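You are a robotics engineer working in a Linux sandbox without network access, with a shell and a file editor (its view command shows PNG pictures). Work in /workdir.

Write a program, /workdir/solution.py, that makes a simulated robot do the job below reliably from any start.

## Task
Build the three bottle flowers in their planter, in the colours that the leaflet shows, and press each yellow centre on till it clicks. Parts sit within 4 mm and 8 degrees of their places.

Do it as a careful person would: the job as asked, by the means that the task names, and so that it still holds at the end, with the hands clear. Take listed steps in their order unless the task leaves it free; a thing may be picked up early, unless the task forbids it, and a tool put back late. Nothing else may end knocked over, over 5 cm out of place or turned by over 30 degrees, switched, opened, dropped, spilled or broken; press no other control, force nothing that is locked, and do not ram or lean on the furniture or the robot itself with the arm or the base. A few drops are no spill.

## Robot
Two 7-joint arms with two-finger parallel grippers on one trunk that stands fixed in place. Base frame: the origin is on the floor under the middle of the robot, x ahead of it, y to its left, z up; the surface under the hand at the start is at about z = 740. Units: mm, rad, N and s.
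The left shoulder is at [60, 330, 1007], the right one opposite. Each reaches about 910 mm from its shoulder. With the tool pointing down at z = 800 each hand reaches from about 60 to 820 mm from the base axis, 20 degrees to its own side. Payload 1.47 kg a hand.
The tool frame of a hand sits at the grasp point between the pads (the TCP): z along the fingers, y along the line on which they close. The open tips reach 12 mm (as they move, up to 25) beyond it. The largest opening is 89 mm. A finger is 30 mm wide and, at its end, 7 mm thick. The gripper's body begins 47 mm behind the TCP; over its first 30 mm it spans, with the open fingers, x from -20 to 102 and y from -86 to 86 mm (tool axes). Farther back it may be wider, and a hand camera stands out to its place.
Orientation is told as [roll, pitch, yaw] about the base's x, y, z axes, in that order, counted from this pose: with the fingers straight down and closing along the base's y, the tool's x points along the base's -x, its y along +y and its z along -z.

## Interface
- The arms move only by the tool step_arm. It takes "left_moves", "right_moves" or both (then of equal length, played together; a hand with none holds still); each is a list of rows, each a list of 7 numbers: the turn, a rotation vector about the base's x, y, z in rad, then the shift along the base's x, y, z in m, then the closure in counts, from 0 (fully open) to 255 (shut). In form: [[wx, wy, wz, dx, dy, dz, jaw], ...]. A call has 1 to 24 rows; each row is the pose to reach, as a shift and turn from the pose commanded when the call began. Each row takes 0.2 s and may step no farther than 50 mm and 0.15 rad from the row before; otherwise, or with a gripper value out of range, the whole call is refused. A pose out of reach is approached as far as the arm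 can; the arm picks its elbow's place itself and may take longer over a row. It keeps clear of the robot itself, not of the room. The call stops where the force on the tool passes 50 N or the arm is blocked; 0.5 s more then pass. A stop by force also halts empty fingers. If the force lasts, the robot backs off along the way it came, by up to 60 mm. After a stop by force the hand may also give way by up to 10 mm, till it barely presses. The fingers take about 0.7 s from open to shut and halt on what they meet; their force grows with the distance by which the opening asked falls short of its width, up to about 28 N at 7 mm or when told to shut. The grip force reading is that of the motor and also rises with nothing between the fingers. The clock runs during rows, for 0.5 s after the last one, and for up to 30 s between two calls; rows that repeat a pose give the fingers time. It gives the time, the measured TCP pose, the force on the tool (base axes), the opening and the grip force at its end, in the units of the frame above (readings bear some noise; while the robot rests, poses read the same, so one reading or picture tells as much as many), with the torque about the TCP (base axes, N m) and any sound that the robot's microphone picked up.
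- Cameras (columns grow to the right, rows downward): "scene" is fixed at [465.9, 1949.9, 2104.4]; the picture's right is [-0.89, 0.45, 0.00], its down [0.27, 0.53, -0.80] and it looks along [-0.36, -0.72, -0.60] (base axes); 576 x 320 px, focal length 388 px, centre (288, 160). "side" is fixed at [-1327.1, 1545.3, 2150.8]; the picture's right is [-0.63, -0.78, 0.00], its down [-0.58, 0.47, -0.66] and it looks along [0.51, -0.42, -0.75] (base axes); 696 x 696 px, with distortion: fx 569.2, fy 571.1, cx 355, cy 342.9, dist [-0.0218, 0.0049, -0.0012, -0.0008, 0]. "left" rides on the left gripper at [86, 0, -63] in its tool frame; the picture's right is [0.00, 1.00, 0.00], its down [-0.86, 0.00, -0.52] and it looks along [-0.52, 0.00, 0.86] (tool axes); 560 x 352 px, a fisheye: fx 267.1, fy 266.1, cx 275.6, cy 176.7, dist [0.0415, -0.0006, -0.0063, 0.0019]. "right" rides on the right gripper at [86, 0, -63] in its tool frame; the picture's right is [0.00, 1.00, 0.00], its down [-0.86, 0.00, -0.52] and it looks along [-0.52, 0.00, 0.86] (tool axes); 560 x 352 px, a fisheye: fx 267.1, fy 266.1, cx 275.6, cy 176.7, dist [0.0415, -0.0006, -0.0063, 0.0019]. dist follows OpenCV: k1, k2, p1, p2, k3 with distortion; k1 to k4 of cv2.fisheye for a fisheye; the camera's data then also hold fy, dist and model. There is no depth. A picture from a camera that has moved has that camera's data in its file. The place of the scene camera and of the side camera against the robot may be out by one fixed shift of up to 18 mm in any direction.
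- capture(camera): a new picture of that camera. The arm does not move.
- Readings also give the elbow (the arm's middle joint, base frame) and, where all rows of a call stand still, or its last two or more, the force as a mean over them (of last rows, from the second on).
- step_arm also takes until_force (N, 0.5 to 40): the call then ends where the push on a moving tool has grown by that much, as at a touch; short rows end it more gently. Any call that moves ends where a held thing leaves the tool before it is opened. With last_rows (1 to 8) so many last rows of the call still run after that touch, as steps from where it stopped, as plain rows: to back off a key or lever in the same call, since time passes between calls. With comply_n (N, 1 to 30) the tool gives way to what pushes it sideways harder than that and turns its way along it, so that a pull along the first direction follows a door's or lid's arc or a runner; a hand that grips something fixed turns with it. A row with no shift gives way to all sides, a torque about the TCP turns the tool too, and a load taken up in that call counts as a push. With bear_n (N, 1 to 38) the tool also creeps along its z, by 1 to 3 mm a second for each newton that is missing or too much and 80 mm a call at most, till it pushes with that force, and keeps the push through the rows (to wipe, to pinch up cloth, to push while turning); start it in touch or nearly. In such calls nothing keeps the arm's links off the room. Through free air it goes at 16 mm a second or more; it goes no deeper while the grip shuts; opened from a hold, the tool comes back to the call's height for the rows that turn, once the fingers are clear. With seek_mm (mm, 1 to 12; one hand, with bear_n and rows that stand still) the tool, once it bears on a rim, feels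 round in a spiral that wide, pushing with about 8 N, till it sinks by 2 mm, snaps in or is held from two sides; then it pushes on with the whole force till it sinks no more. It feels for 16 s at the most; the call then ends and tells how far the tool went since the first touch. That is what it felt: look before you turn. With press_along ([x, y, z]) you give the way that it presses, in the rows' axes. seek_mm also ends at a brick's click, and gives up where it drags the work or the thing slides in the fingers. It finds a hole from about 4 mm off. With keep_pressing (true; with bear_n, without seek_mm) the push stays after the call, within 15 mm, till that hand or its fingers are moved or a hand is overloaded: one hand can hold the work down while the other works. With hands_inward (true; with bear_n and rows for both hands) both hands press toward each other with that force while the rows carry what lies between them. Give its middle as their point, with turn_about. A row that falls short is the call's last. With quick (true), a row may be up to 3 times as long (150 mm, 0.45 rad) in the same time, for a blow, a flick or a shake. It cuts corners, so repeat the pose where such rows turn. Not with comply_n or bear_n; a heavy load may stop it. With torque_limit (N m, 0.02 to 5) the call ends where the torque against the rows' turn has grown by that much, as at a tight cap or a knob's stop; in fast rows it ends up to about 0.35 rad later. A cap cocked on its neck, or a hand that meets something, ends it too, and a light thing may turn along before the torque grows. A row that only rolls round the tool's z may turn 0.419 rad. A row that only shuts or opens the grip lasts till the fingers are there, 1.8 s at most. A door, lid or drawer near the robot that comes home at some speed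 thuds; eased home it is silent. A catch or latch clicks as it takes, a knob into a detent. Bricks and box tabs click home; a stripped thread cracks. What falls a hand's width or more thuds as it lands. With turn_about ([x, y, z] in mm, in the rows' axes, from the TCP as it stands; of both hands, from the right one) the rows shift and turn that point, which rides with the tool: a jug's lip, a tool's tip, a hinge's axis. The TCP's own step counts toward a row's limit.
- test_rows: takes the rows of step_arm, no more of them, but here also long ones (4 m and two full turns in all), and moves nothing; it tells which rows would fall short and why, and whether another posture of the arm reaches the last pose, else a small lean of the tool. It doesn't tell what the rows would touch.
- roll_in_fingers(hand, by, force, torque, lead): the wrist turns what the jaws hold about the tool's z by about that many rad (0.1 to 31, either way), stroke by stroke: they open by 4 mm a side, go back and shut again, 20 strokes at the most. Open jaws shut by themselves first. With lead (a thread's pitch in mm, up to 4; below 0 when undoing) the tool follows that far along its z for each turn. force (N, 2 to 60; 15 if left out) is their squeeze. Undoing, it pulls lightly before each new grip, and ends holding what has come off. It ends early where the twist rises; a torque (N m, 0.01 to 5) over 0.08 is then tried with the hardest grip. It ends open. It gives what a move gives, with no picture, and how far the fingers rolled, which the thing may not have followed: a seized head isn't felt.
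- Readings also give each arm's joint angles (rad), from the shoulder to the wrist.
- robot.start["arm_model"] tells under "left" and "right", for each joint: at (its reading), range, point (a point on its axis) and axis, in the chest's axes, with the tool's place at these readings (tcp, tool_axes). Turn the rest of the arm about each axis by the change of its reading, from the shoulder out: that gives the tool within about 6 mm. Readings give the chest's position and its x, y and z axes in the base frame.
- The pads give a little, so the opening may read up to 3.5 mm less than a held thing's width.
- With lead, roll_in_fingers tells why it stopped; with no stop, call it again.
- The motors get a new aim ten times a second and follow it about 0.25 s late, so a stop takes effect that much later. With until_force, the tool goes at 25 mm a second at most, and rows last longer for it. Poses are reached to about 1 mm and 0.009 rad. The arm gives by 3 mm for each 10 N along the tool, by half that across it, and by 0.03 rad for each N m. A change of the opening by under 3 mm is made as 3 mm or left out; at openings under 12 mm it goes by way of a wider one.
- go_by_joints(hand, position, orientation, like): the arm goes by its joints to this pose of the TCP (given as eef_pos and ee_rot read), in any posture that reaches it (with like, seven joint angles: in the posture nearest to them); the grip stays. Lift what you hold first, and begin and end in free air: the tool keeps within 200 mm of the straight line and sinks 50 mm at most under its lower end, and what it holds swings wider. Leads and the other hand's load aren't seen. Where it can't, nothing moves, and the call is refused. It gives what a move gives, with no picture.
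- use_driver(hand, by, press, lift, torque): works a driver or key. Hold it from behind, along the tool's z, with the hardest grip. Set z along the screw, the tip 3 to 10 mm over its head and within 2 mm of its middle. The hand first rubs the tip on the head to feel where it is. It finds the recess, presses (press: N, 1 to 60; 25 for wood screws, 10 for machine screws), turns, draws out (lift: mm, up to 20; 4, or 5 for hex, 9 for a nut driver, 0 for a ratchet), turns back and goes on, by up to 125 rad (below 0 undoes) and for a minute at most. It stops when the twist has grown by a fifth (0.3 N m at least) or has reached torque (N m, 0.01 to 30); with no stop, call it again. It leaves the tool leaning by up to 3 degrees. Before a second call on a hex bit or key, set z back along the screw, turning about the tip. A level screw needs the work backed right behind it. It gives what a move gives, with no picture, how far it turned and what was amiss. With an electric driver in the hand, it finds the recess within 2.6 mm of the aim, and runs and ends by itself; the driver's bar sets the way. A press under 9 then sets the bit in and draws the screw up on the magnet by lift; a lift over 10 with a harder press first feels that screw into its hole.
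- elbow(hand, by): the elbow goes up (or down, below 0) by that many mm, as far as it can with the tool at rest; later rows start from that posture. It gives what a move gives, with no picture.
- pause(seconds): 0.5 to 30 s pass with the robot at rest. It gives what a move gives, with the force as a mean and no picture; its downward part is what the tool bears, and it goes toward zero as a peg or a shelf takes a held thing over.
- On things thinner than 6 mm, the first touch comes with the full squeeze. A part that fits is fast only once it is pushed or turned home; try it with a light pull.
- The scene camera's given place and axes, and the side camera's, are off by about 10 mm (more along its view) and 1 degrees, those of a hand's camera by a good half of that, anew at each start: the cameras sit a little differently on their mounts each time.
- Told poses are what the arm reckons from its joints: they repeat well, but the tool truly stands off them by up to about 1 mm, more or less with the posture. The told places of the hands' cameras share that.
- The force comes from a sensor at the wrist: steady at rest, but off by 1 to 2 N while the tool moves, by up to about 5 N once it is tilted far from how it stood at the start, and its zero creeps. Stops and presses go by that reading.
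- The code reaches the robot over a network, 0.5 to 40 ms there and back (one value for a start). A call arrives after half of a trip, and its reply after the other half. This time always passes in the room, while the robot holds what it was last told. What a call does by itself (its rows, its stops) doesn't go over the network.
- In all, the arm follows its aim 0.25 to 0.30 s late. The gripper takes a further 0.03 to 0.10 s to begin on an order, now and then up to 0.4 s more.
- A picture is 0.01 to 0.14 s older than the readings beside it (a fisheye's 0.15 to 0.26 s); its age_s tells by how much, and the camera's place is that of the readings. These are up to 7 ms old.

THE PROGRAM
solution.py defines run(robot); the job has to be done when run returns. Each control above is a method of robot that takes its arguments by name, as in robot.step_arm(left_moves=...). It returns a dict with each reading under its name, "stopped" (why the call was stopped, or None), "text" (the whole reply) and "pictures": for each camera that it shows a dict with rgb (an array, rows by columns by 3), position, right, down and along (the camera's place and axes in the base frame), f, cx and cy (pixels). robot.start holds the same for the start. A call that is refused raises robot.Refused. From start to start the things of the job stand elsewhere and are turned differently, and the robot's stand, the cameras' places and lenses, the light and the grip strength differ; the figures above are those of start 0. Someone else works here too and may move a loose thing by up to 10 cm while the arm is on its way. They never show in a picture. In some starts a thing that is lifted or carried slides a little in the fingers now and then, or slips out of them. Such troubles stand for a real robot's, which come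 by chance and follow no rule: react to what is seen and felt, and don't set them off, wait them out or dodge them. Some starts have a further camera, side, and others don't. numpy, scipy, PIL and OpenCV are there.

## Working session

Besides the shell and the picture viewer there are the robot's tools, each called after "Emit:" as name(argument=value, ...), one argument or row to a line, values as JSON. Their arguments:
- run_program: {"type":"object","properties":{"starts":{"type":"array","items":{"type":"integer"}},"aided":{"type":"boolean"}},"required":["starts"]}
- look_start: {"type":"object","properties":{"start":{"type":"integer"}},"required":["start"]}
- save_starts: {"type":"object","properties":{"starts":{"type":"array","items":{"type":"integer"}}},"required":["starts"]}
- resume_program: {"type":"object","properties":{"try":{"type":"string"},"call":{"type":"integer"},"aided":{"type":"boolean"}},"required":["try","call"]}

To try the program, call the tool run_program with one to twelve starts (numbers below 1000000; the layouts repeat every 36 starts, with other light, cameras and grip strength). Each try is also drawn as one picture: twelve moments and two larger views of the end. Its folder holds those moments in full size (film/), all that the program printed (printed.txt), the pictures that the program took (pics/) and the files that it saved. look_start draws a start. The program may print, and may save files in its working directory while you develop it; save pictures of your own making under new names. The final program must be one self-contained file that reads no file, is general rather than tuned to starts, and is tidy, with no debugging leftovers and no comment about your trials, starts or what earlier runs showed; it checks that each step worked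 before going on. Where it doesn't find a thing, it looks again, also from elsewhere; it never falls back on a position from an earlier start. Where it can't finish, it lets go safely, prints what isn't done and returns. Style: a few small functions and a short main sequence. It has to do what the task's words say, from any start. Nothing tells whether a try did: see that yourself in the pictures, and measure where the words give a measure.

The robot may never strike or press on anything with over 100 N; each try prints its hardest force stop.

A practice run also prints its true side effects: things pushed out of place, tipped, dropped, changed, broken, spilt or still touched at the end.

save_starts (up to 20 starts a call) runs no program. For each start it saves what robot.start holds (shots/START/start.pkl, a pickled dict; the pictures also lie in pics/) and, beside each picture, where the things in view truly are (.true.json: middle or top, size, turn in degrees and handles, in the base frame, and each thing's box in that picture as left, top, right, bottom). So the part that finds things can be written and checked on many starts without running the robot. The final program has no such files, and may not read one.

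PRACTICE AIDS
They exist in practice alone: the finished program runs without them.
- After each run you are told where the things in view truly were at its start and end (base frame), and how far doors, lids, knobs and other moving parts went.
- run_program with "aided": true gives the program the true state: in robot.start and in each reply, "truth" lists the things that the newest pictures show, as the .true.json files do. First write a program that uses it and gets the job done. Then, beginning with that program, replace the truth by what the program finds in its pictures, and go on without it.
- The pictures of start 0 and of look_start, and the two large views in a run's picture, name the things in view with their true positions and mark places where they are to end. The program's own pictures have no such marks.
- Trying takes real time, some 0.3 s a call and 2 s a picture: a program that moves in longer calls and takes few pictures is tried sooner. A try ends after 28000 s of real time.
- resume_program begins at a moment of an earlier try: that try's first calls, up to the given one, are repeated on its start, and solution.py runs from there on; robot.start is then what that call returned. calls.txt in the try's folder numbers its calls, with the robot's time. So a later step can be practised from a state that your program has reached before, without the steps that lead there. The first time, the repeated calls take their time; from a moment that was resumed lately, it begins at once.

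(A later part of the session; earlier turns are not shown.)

View /workdir/v/a.png

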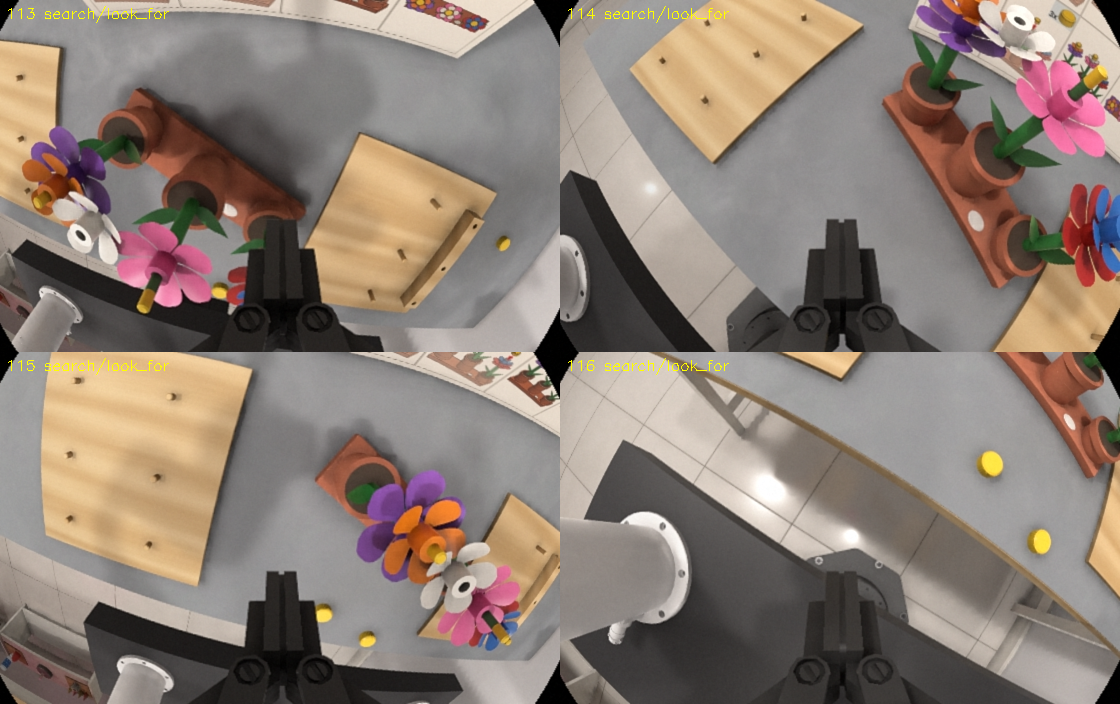

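```bash
cd /workdir && cat mk.sh && wc -l src/*.py && cat src/70_work.py
```

```text
#!/bin/bash
# mk.sh [extra files]: builds solution.py
cd /workdir; python3 - "$@" <<'P'
import glob,sys
t=[open(f).read().strip('\n') for f in sorted(glob.glob('src/[0-8]*.py'))+sys.argv[1:]]
open('solution.py','w').write('\n\n\n'.join(t)+'\n')
P
python3 -m py_compile solution.py && wc -l solution.py
   74 src/10_geom.py
  118 src/20_shapes.py
  195 src/30_vision.py
   30 src/35_arm.py
  215 src/40_hand.py
  193 src/50_find.py
  166 src/60_plan.py
  196 src/65_table.py
  520 src/70_work.py
   19 src/90_main.py
 1726 total
# ---------------------------------------------------------------- the work

# Places to look from, for the left hand: x, y and lean. The second set is for a second look.
LOOKOUTS = (((500, 420, 0.4), (690, 400, 0.7), (640, 60, 0.75)), ((720, 500, 0.6), (600, 280, 0.55), (420, 0, 0.3)))
# Where to try round a mouth, the likeliest first; x runs along the hand's heading, where a held part is least sure.
PROBES = sorted((np.array([1.5 * x + 0.75 * (y % 2), 1.3 * y, 0]) for x in range(-6, 7) for y in range(-4, 5)),
                key=lambda offset: np.hypot(offset[0] / 1.5, offset[1]))


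class Stuck(Exception):
    """The job cannot be carried on."""


class Setback(Exception):
    """A step did not work and has to be begun again."""


def home_of(hand):
    return tool_pose((380, 480 * hand.sign, 1100), 0.3 * hand.sign, 0.1)


def look_round(hand, places):
    """Pictures from high above this hand's half of the table."""
    pictures = []
    for x, y, lean in places:
        hand.go(tool_pose((x, y * hand.sign, 1080), 0, lean))
        pictures.append(hand.capture())
    return pictures


def survey(hands):
    """Calibrates both cameras and finds everything. Returns the table and the colours of each kind, pot by pot."""
    for hand in hands:
        hand.go(moved(hand.pose, UP * (1100 - hand.pose[2, 3])))
        hand.swing(home_of(hand))
    views = []
    for places in LOOKOUTS:
        for hand in hands:
            hand.open(FULL_OPENING)
            pictures = look_round(hand, places)
            if places is LOOKOUTS[0]:
                pictures += hand.calibrate(np.array([600, 150 * hand.sign, 1140]))
            views += [hand.view(picture, hand.opening) for picture in pictures]
            hand.go(home_of(hand))
        planter, planter_share = find_planter(views)
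        leaflet, leaflet_share = find_leaflet(views, planter)
        beside = [view.without(pieces_of(LEAFLET, leaflet)) for view in views]
        parts = find_kit(beside)
        missing = [part.name for part in parts if part.pose is None]
        missing += [name for name, share in (("planter", planter_share), ("leaflet", leaflet_share)) if share < 0.3]
        if not missing:
            colours = {kind: read_leaflet(views, leaflet, kind) if kind.name in PRINTED_RINGS else kind.colours
                       for kind in KINDS}
            return Table(planter, leaflet, plan_map(beside, "wood", TABLE + 9), parts), colours
    raise Stuck("not found: " + ", ".join(missing))


class Builder:
    def __init__(self, hands, table, colours):
        self.hands, self.hand, self.table, self.colours = hands, hands[0], table, colours
        self.struck = set()  # the pots near which something has fallen
        self.part = None  # what the hand holds, with:
        self.held = self.origin = self.width = self.play = None  # its pose in the tool and before, and two openings

    # ---- moving about

    def use(self, hand):
        if hand is not self.hand:
            self.travel(home_of(self.hand))
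        self.hand = hand

    def best_hand(self, plan):
        """The hand whose plan costs least, and that plan, which begins with its cost."""
        plans = [(hand, plan(hand)) for hand in self.hands]
        return min(plans, key=lambda pair: pair[1][0] + 0.15 * (pair[0] is not self.hand))

    def points(self):
        points = hand_points(round(self.hand.opening))
        return points if self.part is None else np.vstack([points, apply(self.held, self.part.skin)])

    def travel(self, goal, gap=20):
        """Takes the hand, with what it holds, over everything to a pose."""
        hand, room = self.hand, self.table.room()
        for attempt in range(3):
            far = not hand.near(goal, 120)
            goals, easy = room.route(hand, goal, self.points(), gap)
            arrived = (easy or attempt or not far) and hand.go(*goals)
            self.check_grip()
            if arrived:
                return
            high = [within_reach(hand.shoulder, moved(end, UP * (1200 - end[2, 3])), 60) for end in (hand.pose, goal)]
            hand.go(moved(hand.pose, UP * 30), high[0])
            if not hand.swing(high[1]) and hand.pose[2, 3] > 1100:
                hand.swing(moved(home_of(hand), UP * 100))
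        hand.failures.append(goal)
        raise Setback("the arm did not get there")

    def easiest(self, poses, prices):
        poses = np.array([within_reach(self.hand.shoulder, pose) for pose in poses])
        return poses[np.argmin(self.table.room().cost(self.hand, poses, self.points()) + prices)]

    def look_beside(self, pose, lift):
        """A view of what lies under the fingers at this pose, from a little above and to the side."""
        ahead = turn(UP * heading_of(pose))
        poses = [moved(pose, ahead @ (x, y, lift + z)) for z in (0, 40, 90)
                 for x, y in ((-40, 40), (-40, -40), (-60, 0), (0, 50), (0, -50))]
        self.travel(self.easiest(poses, 0.02 * np.arange(len(poses))))
        return self.hand.look()

    def look_at(self, point, distance, earlier=()):
        """A clear view of a point from about this distance, and from another side than the earlier views."""
        hand = self.hand
        tools = [tool_pose((0, 0, 0), hand.bearing(frame(point)) + heading, lean)
                 for heading in np.linspace(-1.2, 1.2, 7) for lean in (0.1, 0.35, 0.6, 0.85)]
        poses = np.array([moved(tool, point - apply(tool @ hand.camera, unit(np.array([aside, -0.15, 1])) * back))
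                          for tool in tools for aside in (-0.4, 0, 0.4) for back in distance * np.array([1, 1.3, 1.7])])
        eyes = (poses @ hand.camera)[:, :3, 3]
        prices = 2 * np.linalg.norm(eyes - point, axis=1) / distance + 3 * self.table.room().hides(point, eyes)
        prices += 0.1 * turned(poses, hand.pose) + BARRED * (strain(hand.shoulder, poses) >= BARRED)
        for view in earlier:
            prices += 3 * ramp(np.linalg.norm(unit(eyes - point) - unit(view.pose[:3, 3] - point), axis=1), 0.7, 0.2)
        self.travel(self.easiest(poses, prices))
        return hand.look()

    def look_about(self, point, distance, count, without):
        views = []
        for _ in range(count):
            view = self.look_at(point, distance, views)
            held = [] if self.part is None else pieces_of(self.part.shape, self.hand.pose @ self.held)
            views.append(view.without(pieces_of(LEAFLET, self.table.leaflet) + held + without))
        return views

    # ---- finding

    def inspect(self, part, grasp):
        """Takes a close look at a standing part that is about to be gripped, and tells whether it is there."""
        hover = moved(grasp, way_out(grasp) * (part.height - part.kind.grip + 35))
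        views = [self.look_beside(hover, 40)]
        self.travel(self.easiest([moved(hover, UP * z) for z in (0, 30, 60)], (0, 0.02, 0.04)), 10)
        views.append(self.hand.look())
        if part.tall:
            starts, tilt, enough = [part.pose @ upright((0, 0, 0), yaw) for yaw in (0, np.pi)], 0.03, 1
        else:
            starts, tilt, enough = [part.pose] + rest_poses(part, part.middle() - UP * part.height / 2), 0.2, 0.85
        pose, share = settle(views, part.shape, starts, (5, 5, 4, tilt, tilt, 0.15), enough, (14, 8, 4, 2.5, 2))
        if part.kind is CENTRE_KIND:  # its outline tells little of its tilt, so it is level unless it clearly is not
            level, level_share = fit(views, part.shape, frame(pose[:3, 3]), (5, 5, 4, 0, 0, 0))
            pose = level if tilt_of(pose) < 0.25 or level_share > share - 0.08 else pose
        part.pose = pose if min(share, agreement(views[-1:], part.shape, pose)) > 0.3 else None
        return part.pose is not None

    def look_for(self, part, place=None):
        """Looks from afar at a place, or closely at the part, which may lie any way up. Tells whether it shows."""
        point, distance = (part.middle(), 160 + part.height / 3) if place is None else (place, 330)
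        views = self.look_about(point, distance, 3, self.table.pieces([part]))
        part.pose = find_stray(views, part)
        if part.pose is not None and part.kind is CENTRE_KIND:
            part.pose = hole_side(views, part)
        return part.pose is not None

    def search(self, part):
        """Looks for a part that was moved or dropped: first where it was last, then all over the table."""
        first = np.append(part.last_seen[:2], TABLE)
        others = box((400, 720), (-520, -180, 180, 520), (TABLE,))
        for place in [first, *sorted(others, key=lambda place: np.linalg.norm(place - first))]:
            self.use(max(self.hands, key=lambda hand: hand.sign * place[1] + 200 * (hand is self.hand)))
            if self.look_for(part, place) and self.look_for(part):
                part.studied = True
                return
        raise Stuck(f"the {part.name} is lost")

    def find_planter_again(self):
        planter, share = find_planter(self.look_about(self.table.planter[:3, 3] + UP * 40, 380, 3, []))
        if share > 0.3:
            self.table.move_planter(planter)

    # ---- holding

    def holding(self):
        return self.hand.opening > 0.65 * self.width

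    def check_grip(self):
        if self.part is not None and not self.holding():
            part, self.part = self.part, None
            part.lose(self.hand.pose @ self.held)
            self.struck |= {pot for pot in range(3)
                            if np.linalg.norm(part.last_seen[:2] - self.table.on_pot(pot, 0)[:2, 3]) < 150}
            raise Setback(f"the {part.name} has slipped out of the fingers")

    def measure_grip(self, view, wary=True):
        """Finds how the part sits between the fingers. A big change, or if wary any, takes a clearly better fit."""
        view, shape, pads = view.in_frame(self.hand.pose), self.part.shape, frame(UP * 18)
        freedom, reaches = (2, 0.5, 2, 0.02, 0.01 if self.part.kind is CENTRE_KIND else 0.08, 0.05), (6, 4, 2.5, 2)
        if not wary:
            held, share = fit([view], shape, self.held, freedom, reaches)
            self.held = held if share > 0.45 else self.held
        starts = [self.held] + [self.held @ upright((0, 0, 0), roll) for roll in (-0.35, 0.35) if self.part.kind.period]
        starts += [pads @ frame(rotation=turn([0, swing, 0])) @ inverse(pads) @ self.held for swing in (-0.2, 0.2)]
        starts += [moved(self.held, -self.hand.pose[2, :3] * sink) for sink in (5, 12)]
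        enough, gain = (0.5, 0.15) if self.part.kind is STEM_KIND else (0.85, 0.08)
        held, share = settle([view], shape, starts, freedom, enough, reaches)
        before, after = (on_edges(view, pieces_of(shape, pose)) for pose in (self.held, held))
        if share > max(0.45, agreement([view], shape, self.held) + gain) and after > before + 0.12:
            self.held = held

    def fetch(self, part, pot):
        """Picks a part up with a grip that suits this pot, or with no pot, setting it down upright."""
        hand, pose = self.hand, part.pose
        cost, grasp = self.table.best_grasp(hand, part, pot, 0.03)
        hand.open(part.play())
        if not (self.look_for(part) if part.fallen() else self.inspect(part, grasp)):
            part.lose(pose)
            raise Setback(f"the {part.name} is not where it was")
        cost, grasp = self.table.best_grasp(hand, part, pot, 0.3)
        if cost >= BARRED:
            raise Setback(f"no room to grip the {part.name}")
        self.grip(part, grasp)
        hand.feel(way_out(grasp) * part.kind.draw, 15)
        self.check_grip()
        self.measure_grip(hand.look(), wary=False)

    def grip(self, part, grasp):
        hand, out, width, self.play = self.hand, way_out(grasp), part.width(), part.play()
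        top = apply(part.pose, part.corners)[:, 2].max() - apply(grasp, hand_points(width))[:, 2].min()
        if abs(hand.opening - self.play) > 3:
            hand.open(self.play)
        self.travel(moved(grasp, out * (top + 14)), 5)
        if not hand.feel((grasp - hand.pose)[:3, 3] - out * 3 * part.fallen(), 4, 3):
            hand.slide(out * (finger_advance(width) - finger_advance(self.play)))
        self.origin, self.held = part.pose, inverse(hand.pose) @ part.pose
        part.lose(part.pose)
        if hand.near(grasp, 6):
            hand.open(0)
            if abs(hand.opening - width) < max(4, width / 5):
                self.part, self.width = part, hand.opening
                return
            hand.open(max(self.play, hand.opening + 6))
        hand.failures.append(grasp)
        hand.slide(out * (top + 30))
        raise Setback(f"the fingers missed the {part.name}")

    def let_go(self, way):
        part, self.part = self.part, None
        part.pose = self.hand.pose @ self.held
        self.hand.open(self.play)
        above = self.table.room().levels[2][cells(self.hand.pose[:3, 3])] - apply(part.pose, UP * part.kind.grip)[2]
        self.hand.slide(way * np.clip(above + 30, 40, 100), 12)

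    def foot(self):
        return (self.hand.pose @ self.held)[:3, 3]

    # ---- putting on

    def find_mouth(self, pot, views):
        """Where the foot of the held part has to enter and where it has to end, or None if that doesn't show."""
        table, kind = self.table, self.part.kind
        if kind in (STEM_KIND, SLEEVE_KIND):
            planter, share = fit(views, PLANTER, table.planter, (4, 4, 1.5, 0, 0, 0.03))
            if share < 0.45:
                return None
            table.move_planter(planter)
        if kind is STEM_KIND:
            pot_pose, share = fit(views, POT_TOP, table.on_pot(pot, 0), (1.5, 1.5, 0.5, 0, 0, 0), (3, 2))
            return pot_pose[:3, 3], pot_pose[:3, 3] + UP * kind.seat
        stem, share = fit(views, STEM_TIP, table.on_pot(pot, STEM_KIND.seat), (4, 4, 1.5, 0, 0, 0), (14, 8, 4, 2.5, 2))
        mouth = stem[:3, 3] + UP * (kind.mouth - STEM_KIND.seat)
        end = table.on_pot(pot, 0)[:3, 3] if kind is SLEEVE_KIND else mouth + UP * (kind.seat - kind.mouth)
        return (mouth, end) if share > 0.3 else None

    def over(self, point, yaw):
        """The tool's pose with the held part upright and its foot at this point."""
        return upright(point, yaw_of(self.table.planter) + yaw) @ inverse(self.held)

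    def mouth_views(self, pot, yaw):
        """Two views of a pot or its stem; where they can, with the hand turned as it will be when putting on."""
        if not -0.4 < lean_in_hand(self.held) < 0.85:
            return self.look_about(self.table.on_pot(pot, self.part.kind.mouth)[:3, 3], 210, 3, [])
        hover, views = self.over(self.table.on_pot(pot, self.part.kind.mouth + 14)[:3, 3], yaw), []
        for pose, lift in ((hover, 15), (moved(hover, turn(UP * heading_of(hover)) @ (-5, -50, 0)), 0)):
            view = self.look_beside(pose, lift)
            self.measure_grip(view)
            views.append(view.without(pieces_of(self.part.shape, self.hand.pose @ self.held)))
        return views

    def bring(self, pot):
        """Carries the held part to its pot. Returns its turn, the mouth and the end of its way in."""
        hand, table, kind = self.hand, self.table, self.part.kind
        for _ in range(2):
            yaws = yaws_of(kind)
            poses = np.array([self.over(table.on_pot(pot, kind.seat)[:3, 3], yaw) for yaw in yaws])
            costs = table.place_costs(hand, self.part, pot, poses) + 0.05 * turned(poses, hand.pose)
            if costs.min() >= BARRED:
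                raise Setback(f"no room to put the {self.part.name} on")
            yaw = yaws[costs.argmin()]
            way = self.find_mouth(pot, self.mouth_views(pot, yaw))
            if way:
                return yaw, *way
            self.find_planter_again()
        raise Setback("the pot does not show")

    def thread(self, yaw, mouth, end, tries, slack):
        """Starts the held part into its hole or onto its stem, trying round the mouth if it stands on the rim."""
        hand, depth, rim = self.hand, min(14, (mouth - end)[2] - 4), mouth[2] + 2
        self.travel(self.over(mouth + UP * 12, yaw), 4)
        for attempt, offset in enumerate(PROBES[:tries]):
            if attempt % 9 == 0:
                self.measure_grip(hand.look(), wary=attempt == 0)
            aim = mouth + turn(UP * heading_of(hand.pose)) @ offset
            hand.go(self.over(np.append(aim[:2], rim + 3), yaw))
            for force in (4, 6):
                hand.feel(aim - UP * depth - self.foot(), force, 0.9)
                if self.foot()[2] < mouth[2] - depth + slack or not self.holding():
                    return True
                if self.foot()[2] > mouth[2] - 2.5:
                    break
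            rim = max(mouth[2], self.foot()[2])
            hand.slide(UP * (rim + (12 if attempt % 9 == 8 else 4) - self.foot()[2]))
        return False

    def lower(self, end):
        """Slides the threaded part down till it sits, and lets it go."""
        while self.holding() and self.foot()[2] > end[2] + 12:
            way = end - self.foot()
            if not self.hand.feel(way * min(90, -way[2] - 8) / -way[2], 6):
                break
        for force in (3, 6, 9):
            if self.holding() and self.foot()[2] > end[2] + 2.5:
                self.hand.feel(end - UP * 4 - self.foot(), force, 1.2)
        self.let_go(way_out(self.hand.pose))

    def press(self, room):
        """Pushes down, harder step by step, and sinks by `room` at most. Returns whether it clicked, and the force."""
        hand, floor, pushed = self.hand, self.hand.pose[2, 3] - room, 0
        down = -UP - 0.2 * turn(UP * hand.bearing(hand.pose))[:, 0]  # under load the arm gives outward
        for step in (8, 4, *[2.5] * 12):
            clicked, pushed = "snap" in hand.slide(down * step, 2)["text"], pushed + step
            if clicked or hand.force[2] > 32 or hand.pose[2, 3] < floor:
                break
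        force, sunk = hand.force[2], floor + room - hand.pose[2, 3]
        return "snap" in hand.slide(-down * pushed - UP * sunk, 4)["text"] or clicked, force

    def press_with_fingertips(self, centre):
        hand = self.hand
        hand.open(0)
        above = touching(hand.pose, apply(centre.pose, UP * (centre.height + 4)))
        clicked = hand.go(above) and self.press(16)[0]
        hand.go(moved(above, UP * 25))
        return clicked

    def press_on(self, seat):
        """Presses the threaded centre home while it is held, and if it slides in the grip, with the fingertips."""
        hand, centre = self.hand, self.part
        clicked, force = self.press(self.foot()[2] - seat[2, 3] + 7) if self.holding() else (False, 0)
        if not clicked and force < 5 and self.holding():
            hand.slide(UP * 40)
            raise Setback("the centre has missed the stem")
        self.let_go(way_out(hand.pose))
        self.sits(centre, seat)
        for _ in range(2):
            if not clicked:
                clicked = self.press_with_fingertips(centre)
                self.sits(centre, seat)
        return clicked

    def sits(self, part, seat):
        """Tells whether a part that was let go on its flower is at its seat; in doubt it looks from other sides."""
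        rolls = sorted(0.35 * np.arange(-6, 7), key=abs)[:int(part.kind.period / 0.34) or 1]
        starts = [moved(seat, UP * lift) @ upright((0, 0, 0), roll)
                  for roll in rolls for lift in (0, 8, 20, part.pose[2, 3] - seat[2, 3])]
        views, seen, slack = [], False, 5 if part.kind is CENTRE_KIND else 3.5
        for _ in range(3):
            views.append(self.look_at(part.middle(), 180, views) if views else self.hand.look())
            pose, share = settle(views[-2:], part.shape, starts, (2, 2, 3, 0.01, 0.01, 0.1), 0.7, (8, 4, 2.5, 2))
            if share > 0.35:
                part.pose, seen = pose, True
                twist = abs(wrap(yaw_of(pose) - yaw_of(seat), part.kind.period)) if part.kind.period else 0
                if pose[2, 3] < seat[2, 3] + slack and twist < 0.08:
                    return True
        if not seen:
            part.lose(seat)
            raise Setback(f"the {part.name} is not on its flower")
        return False

    def put_on(self, pot):
        hand, part = self.hand, self.part
        for tries, slack in ((18, 1.5), (54, 3.5)):
            yaw, mouth, end = self.bring(pot)
            if self.thread(yaw, mouth, end, tries, slack):
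                break
        else:
            raise Setback(f"the {part.name} does not go on")
        seat = upright(end, yaw_of(self.table.planter) + yaw)
        if part.kind is CENTRE_KIND:
            part.sits, part.pot, part.pose = self.press_on(seat), pot, seat
        else:
            self.lower(end)
            self.adjust(part, pot, seat)

    def adjust(self, part, pot, seat):
        """Checks the topmost part of a flower, and sets it right if it stands too high or is turned."""
        part.pot, part.sits = None, False
        for last in (False, False, True):
            part.sits = self.sits(part, seat)
            if part.sits or last:
                break
            twist = wrap(yaw_of(part.pose) - yaw_of(seat), part.kind.period or 2 * np.pi)
            part.pose = upright(np.append(seat[:2, 3], part.pose[2, 3]), yaw_of(seat) + twist)
            hand, (cost, grasp) = self.best_hand(lambda hand: self.table.best_regrasp(hand, part, pot, seat))
            if cost >= BARRED:
                break
            self.use(hand)
            self.grip(part, grasp)
            lifted = [upright(self.foot() + UP * 5, yaw_of(seat) + rest) for rest in np.linspace(twist, 0, 4)]
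            hand.go(*(lifted @ inverse(self.held)))
            self.lower(seat[:3, 3])
        part.pot, part.pose = pot, seat

    # ---- the order of things

    def put_aside(self, room):
        """Sets the held part down, as upright as may be, where it will be easy to take again."""
        hand, part, held = self.hand, self.part, self.held
        level = setting_down(part, self.origin, held, self.play)[0]
        racked = part.kind is STEM_KIND and tilt_of(self.origin) < 0.05
        goal = self.origin @ inverse(held) if racked else self.table.resting_place(hand, part, held, level, room)
        self.travel(moved(goal, UP * part.kind.draw))
        hand.feel(-UP * (part.kind.draw + 4), 3, 2)
        self.check_grip()
        tipping = tilt_of(goal @ held) > 0.08
        self.let_go(-hand.pose[:3, 2] if tipping else way_out(hand.pose))
        if tipping:
            part.lose(part.pose)

    def drag(self, part):
        """Draws a part that cannot be gripped where it lies into the open."""
        hand, (cost, tool, shift) = self.best_hand(lambda hand: self.table.best_drag(hand, part))
        if cost >= BARRED:
            raise Stuck(f"the {part.name} is out of reach")
        self.use(hand)
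        hand.open(0)
        self.travel(moved(tool, UP * 20), 5)
        if not hand.feel(-UP * 30, 3, 1.5):
            hand.slide(shift, 4.5, bear_n=5, press_along=[0, 0, -1])
        part.lose(moved(part.pose, shift))
        hand.slide(UP * 50)

    def rearrange(self, part, room):
        """Makes a part easier to put on: takes it up and sets it down elsewhere, or failing that, drags it."""
        hand, (cost, _) = self.best_hand(lambda hand: self.table.best_grasp(hand, part, None))
        if cost < BARRED:
            self.use(hand)
            self.fetch(part, None)
            self.put_aside(room)
        elif part.studied:
            self.drag(part)
        else:
            part.lose(part.pose)

    def make_way(self, part):
        """Moves a part out now if the flowers would leave too little room to reach it later."""
        table, flowers = self.table, self.table.built(part.kind)
        rooms = table.room([part]), table.room([other for other in table.parts if other is part or other.tall], flowers)
        now, later = (min(table.picks(hand, part, room)[1].min() for hand in self.hands) for room in rooms)
        if later > max(2.5, now + 1) and now < BARRED:
            self.rearrange(part, table.room(extra=flowers))

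    def choose(self, kind):
        """The cost, part, pot and hand to go on with: the hardest pair of the easiest pairing."""
        def way(part, pot):
            hand, (cost, _) = self.best_hand(lambda hand: table.best_grasp(hand, part, pot))
            return cost, part, pot, hand

        table = self.table
        parts = [part for part in table.loose() if part.kind is kind]
        pots = [pot for pot in range(3) if all(part.kind is not kind for part in table.flower(pot))]
        ways = {(part, pot): way(part, pot) for part in parts for pot in pots if part.colour == self.colours[kind][pot]}
        pairings = [[ways[pair] for pair in zip(parts, order)] for order in permutations(pots)
                    if all(pair in ways for pair in zip(parts, order))]
        pairing = min(pairings, key=lambda pairs: sum(min(way[0], 20) for way in pairs))
        return max(pairing, key=lambda way: way[0] if way[0] < BARRED or way[1].fallen() else -way[0])

    def add_next(self):
        cost, part, pot, hand = self.choose(self.table.loose()[0].kind)
        if cost >= BARRED:
            self.rearrange(part, self.table.room([part]))
            raise Setback(f"the {part.name} had to be set right first")
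        self.use(hand)
        self.fetch(part, pot)
        self.put_on(pot)

    def recover(self):
        """Frees the hand, finds what has moved, and checks the flowers that a falling part may have struck."""
        if self.part is not None:
            self.put_aside(self.table.room())
        for part in self.table.parts:
            if part.pose is None:
                self.search(part)
        while self.struck:
            pot = self.struck.pop()
            for top in self.table.flower(pot)[-1:]:
                if top.kind.period:
                    self.adjust(top, pot, top.pose)

    def persist(self, step, *subjects):
        """Does a step, and does it again after a setback."""
        for _ in range(15):
            try:
                self.recover()
                return step(*subjects)
            except Setback as setback:
                print("Going on after a setback:", setback)
        raise Stuck("too many setbacks")

    def withdraw(self):
        """Sets down what is held, if anything, and takes the hand clear."""
        for _ in range(3):
            with suppress(Setback, self.hand.robot.Refused):
                if self.part is not None:
                    self.put_aside(self.table.room())
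                return self.travel(home_of(self.hand))
```

```bash
cd /workdir && cat src/35_arm.py src/40_hand.py
```

```text
# ---------------------------------------------------------------- the arm, with its elbow up

UPPER_ARM, FOREARM, FARTHEST = 297.7, 351.2, 640.0


def dot(first, second):
    return (first * second).sum(-1, keepdims=True)


def posture(shoulder, poses):
    """The seven joint angles for tool poses (any leading shape), with the places of the wrist and the elbow."""
    tool_x, tool_z = poses[..., :3, 0], poses[..., :3, 2]
    flange = poses[..., :3, 3] - 247 * tool_z
    offset = unit((flange - shoulder) * (1, 1, 0))
    for _ in range(6):
        wrist = flange - 76 * offset
        ahead = unit(wrist - shoulder)
        above = unit(UP - ahead * ahead[..., 2:])
        span = np.linalg.norm(wrist - shoulder, axis=-1, keepdims=True)
        rise, fall = (np.arccos(np.clip((a * a + span * span - b * b) / (2 * a * span), -1, 1))
                      for a, b in ((UPPER_ARM, FOREARM), (FOREARM, UPPER_ARM)))
        forearm = ahead * np.cos(fall + 0.222) - above * np.sin(fall + 0.222)
        offset = unit(offset + unit(forearm - tool_z * dot(forearm, tool_z)))
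    sideways, sign = np.cross(above, ahead), np.sign(shoulder[1])
    angles = [-sign * np.arctan2(ahead[..., 1:2], ahead[..., :1]), np.arccos(ahead[..., 2:]) - rise - 0.177, 0 * span,
              rise + fall + 0.4, -sign * np.arctan2(dot(tool_z, sideways), dot(tool_z, np.cross(sideways, forearm))),
              np.arccos(dot(forearm, tool_z)),
              sign * np.arctan2(dot(np.cross(tool_x, offset), tool_z), dot(offset, tool_x))]
    elbow = shoulder + UPPER_ARM * (ahead * np.cos(rise) + above * np.sin(rise))
    return np.concatenate(angles, -1), wrist, elbow
# ---------------------------------------------------------------- a hand with its camera

CAMERA = frame((86, 0, -63), turn([0, -0.5438, 0]) @ turn(UP * np.pi / 2))


def tool_pose(position, heading=0.0, lean=0.6):
    """The fingers lean from straight down toward the heading, with the camera on that side."""
    return frame(position, turn(UP * heading) @ turn([0, -lean, 0]) @ turn(UP * np.pi) @ TOOL_DOWN)


def heading_of(pose):
    return yaw_of(pose[:3, :3] @ tool_pose((0, 0, 0), 0, 0)[:3, :3].T)


def finger_advance(opening):
    """How much farther the tips reach than when they are fully open."""
    return np.interp(opening, (0, 15, 33, 60, 75, FULL_OPENING), (13, 13, 12, 8, 4.5, 0))


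def finger_pieces(opening):
    """A generous cover of both fingers and their links, in the tool's frame."""
    y, z = opening / 2, finger_advance(opening)
    return [piece * (1, side, 1) for side in (-1, 1) for piece in (
        box((-15.5, 15.5), (y - 0.3, y + 7.8), (z - 30, z + 12.5)),
        box((-12, 12), (y, y + 14), (z - 32, z - 1)),
        np.vstack([box((-18, 18), (y, y + 17), (z - 25, z - 45)), box((-12, 12), (y + 50,), (z - 55,))]))]


class Hand:
    def __init__(self, robot, side):
        self.robot, self.side = robot, side
        self.sign = 1 if side == "left" else -1
        self.shoulder = np.array([60.0, 330.0 * self.sign, 1007.0])
        self.camera, self.balance, self.bias, self.jaw = CAMERA, np.ones(3), np.zeros(3), 0
        self.failures = []  # poses that it did not reach, or in which it gripped nothing
        self.read(robot.start)

    def read(self, reply):
        self.reply = reply
        self.pose = frame(reply[self.side + "_eef_pos"] + self.bias,
                          Rotation.from_euler("xyz", reply[self.side + "_ee_rot"]).as_matrix() @ TOOL_DOWN)
        self.opening = reply[self.side + "_width"]
        self.force = np.array(reply[self.side + "_contact_force"], float)
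        return reply

    def rows(self, poses, origin):
        return [[*turn_vector(pose[:3, :3] @ origin[:3, :3].T), *(pose - origin)[:3, 3] / 1000, self.jaw]
                for pose in poses]

    def play(self, rows, **options):
        return self.read(self.robot.step_arm(**{self.side + "_moves": np.array(rows, float).tolist()}, **options))

    def bearing(self, pose):
        return np.arctan2(*(pose[:3, 3] - self.shoulder)[1::-1])

    def path(self, start, goal, pace):
        """Poses along a straight line that starts and ends gently and never winds the wrist round its back."""
        first, last = (self.bearing(pose) + wrap(heading_of(pose) - self.bearing(pose)) for pose in (start, goal))
        lean = turn(-UP * first) @ start[:3, :3]
        bend = turn_vector(turn(-UP * last) @ goal[:3, :3] @ lean.T)
        shift = (goal - start)[:3, 3]
        steps = max(np.linalg.norm(shift) / pace, np.hypot(last - first + bend[2], np.hypot(*bend[:2])) / 0.13)
        speeds = np.ones(int(steps) + 2)
        speeds[[0, -1]] = 0.5
        return [frame(start[:3, 3] + t * shift, turn(UP * (first + t * (last - first))) @ turn(t * bend) @ lean)
                for t in np.cumsum(speeds) / speeds.sum()]

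    def go(self, *goals, pace=40.0):
        """Moves through free air by way of the goals. Tells whether the last one was reached."""
        origin, poses = self.pose, []
        for start, goal in zip((self.pose, *goals), goals):
            poses += self.path(start, goal, pace) if abs(goal - start).max() > 1e-3 else []
        far = len(poses) > 3
        while poses:
            count = self.safe_rows()
            batch, poses = poses[:count] + [goals[-1]] * 2 * (len(poses) <= count), poses[count:]
            if self.play(self.rows(batch, origin))["stopped"] or not self.near(batch[-1], 6):
                self.rest()
                return False
            origin = self.pose if far and self.raise_elbow() else batch[-1]
        return True

    def safe_rows(self):
        """How many rows may be played at once: the elbow strays by up to 30 mm in each, and must not get far out."""
        return int(np.clip((560 - self.sign * self.reply[self.side + "_elbow"][1]) / 30, 2, 7))

    def swing(self, pose):
        """Goes by the joints to a pose high above the work, which also puts the elbow up and unwinds the wrist."""
        angles, joints = Rotation.from_matrix(pose[:3, :3] @ TOOL_DOWN).as_euler("xyz"), posture(self.shoulder, pose)[0]
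        try:
            self.read(self.robot.go_by_joints(hand=self.side, position=(pose[:3, 3] - self.bias).tolist(),
                                              orientation=angles.tolist(), like=joints.tolist()))
        except self.robot.Refused:
            return False
        return True

    def raise_elbow(self):
        """Brings the elbow back up if it has swung aside, and tells whether it had."""
        sag = posture(self.shoulder, self.pose)[2] - self.reply[self.side + "_elbow"]
        if np.linalg.norm(sag) < 80:
            return False
        with suppress(self.robot.Refused):
            self.read(self.robot.elbow(hand=self.side, by=float(sag[2] + 70)))
        return True

    def near(self, pose, distance):
        return np.linalg.norm((pose - self.pose)[:3, 3]) < distance \
            and np.linalg.norm(turn_vector(pose[:3, :3] @ self.pose[:3, :3].T)) < distance / 100

    def slide(self, shift, step=6.0, **options):
        """A straight move from the pose last commanded, as is needed in touch with something."""
        count = int(np.clip(np.ceil(np.linalg.norm(shift) / step), 1, 22))
        rows = [[0, 0, 0, *np.multiply(shift, k / count / 1000), self.jaw] for k in range(1, count + 1)]
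        return self.play(rows + rows[-1:] * 2, **options)

    def feel(self, shift, force, step=5.0):
        """A straight move that ends at a touch. Tells whether it went all the way."""
        return not self.slide(shift, step, until_force=force)["stopped"]

    def rest(self):
        return self.read(self.robot.pause(seconds=0.5))

    def open(self, opening):
        self.jaw = float(np.interp(opening, (0, 32.8, 60.7, FULL_OPENING), (255, 160, 80, 0)))
        return self.slide((0, 0, 0))

    def view(self, picture, opening):
        view = View(picture, self.camera)
        hidden = cv2.dilate(silhouette(view, finger_pieces(opening)), np.ones((3, 3), np.uint8)) > 0
        return View(picture, told_tool(picture) @ self.camera, self.balance, hidden)

    def capture(self):
        """A picture; its pose is steadier than the tool's reading, which is brought in line with it."""
        picture = self.robot.capture(camera=self.side)["pictures"][self.side]
        self.pose = told_tool(picture)
        self.bias = self.pose[:3, 3] - self.reply[self.side + "_eef_pos"]
        return picture

    def look(self):
        return self.view(self.capture(), self.opening)

    def calibrate(self, place):
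        """Finds how the camera sits on its mount, and its colour cast, by turning it on the spot."""
        pictures = []
        for heading, lean in ((0, 0.5), (0.7, 0.5), (0, 0.1), (-0.7, 0.5)):
            pose = tool_pose((0, 0, 0), heading, lean)
            self.go(moved(pose, place - apply(pose, self.camera[:3, 3])))
            pictures.append(self.capture())
            if len(pictures) == 1:
                self.camera = seat_by_fingers(pictures[0], self.camera)
        self.camera = self.camera @ frame(rotation=turn(turn_by_features(pictures, self.camera)))
        still = np.median([picture["rgb"] for picture in pictures], axis=0)
        self.camera = seat_by_fingers(dict(pictures[0], rgb=still), self.camera)
        self.balance = table_balance([self.view(picture, self.opening) for picture in pictures])
        return pictures


def told_tool(picture):
    axes = np.array([picture["right"], picture["down"], picture["along"]]).T
    return frame(picture["position"], turn(turn_vector(axes))) @ inverse(CAMERA)


def seat_by_fingers(picture, camera):
    """Shifts the camera so that the open fingers lie where its picture shows them."""
    view = View(picture, camera)
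    starts = [frame(camera[:3, 2] * depth) for depth in (0, -8, 8, -16, 16)]
    fits = [fit([view], OPEN_FINGERS, start, (10, 10, 10, 0, 0, 0), (14, 8, 4, 2, 2)) for start in starts]
    return inverse(max(fits, key=lambda result: result[1])[0]) @ camera


def turn_by_features(pictures, camera):
    """The small turn of the camera with which pictures from one spot agree on where their features lie."""
    sift, spots, pairs = cv2.SIFT_create(contrastThreshold=0.015, enable_precise_upscale=True), [], []
    for picture in pictures:
        view = View(picture, camera)
        clear = 1 - cv2.dilate(silhouette(view, finger_pieces(FULL_OPENING)), np.ones((15, 15), np.uint8))
        points, marks = sift.detectAndCompute(cv2.cvtColor(picture["rgb"], cv2.COLOR_RGB2GRAY), clear)
        if len(points) > 10:
            rays = View(picture, np.eye(4)).rays([point.pt for point in points])
            spots.append((told_tool(picture) @ camera, rays, marks))
    for index, (pose, rays, marks) in enumerate(spots):
        for other, other_rays, other_marks in spots[:index]:
            good = [a for a, b in cv2.BFMatcher().knnMatch(marks, other_marks, k=2) if a.distance < 0.75 * b.distance]
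            pairs.append((pose, rays[[m.queryIdx for m in good]], other, other_rays[[m.trainIdx for m in good]]))

    def misses(spin):
        gaps = [spin * 0.1]
        for pose, rays, other, other_rays in pairs:
            rays = rays @ (pose[:3, :3] @ turn(spin)).T
            parallax = (pose - other)[:3, 3] * np.maximum(-rays[:, 2:], 0) / (pose[2, 3] - TABLE)
            gaps.append((unit(rays + parallax) - other_rays @ (other[:3, :3] @ turn(spin)).T).ravel())
        return np.concatenate(gaps)

    spin = np.zeros(3)
    for scale in (0.01, 0.003, 0.0015):
        spin = least_squares(misses, spin, loss="cauchy", f_scale=scale).x
    return spin


def table_balance(views):
    """Gains for red, green and blue that make the table top a middle grey."""
    pixels = np.mgrid[10:550:5, 10:340:5].reshape(2, -1).T
    colours = []
    for view in views:
        x, y, _ = view.at_height(pixels, TABLE).T
        near = view.sees(pixels) & (abs(x - view.pose[0, 3]) < 200) & (abs(y - view.pose[1, 3]) < 300)
        colours.append(view.picture["rgb"][pixels[near, 1], pixels[near, 0]] + 1.0)
    colours = np.concatenate(colours)
    tint = np.log(colours / colours.mean(1, keepdims=True))
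    middle = np.array([0.0, 0.0, 0.04])
    for spread in (0.15, 0.08, 0.05, 0.04):
        chosen = np.linalg.norm(tint - middle, axis=1) < spread
        middle = np.median(tint[chosen], axis=0)
    return 125 / np.median(colours[chosen].mean(1)) / np.exp(middle)
```

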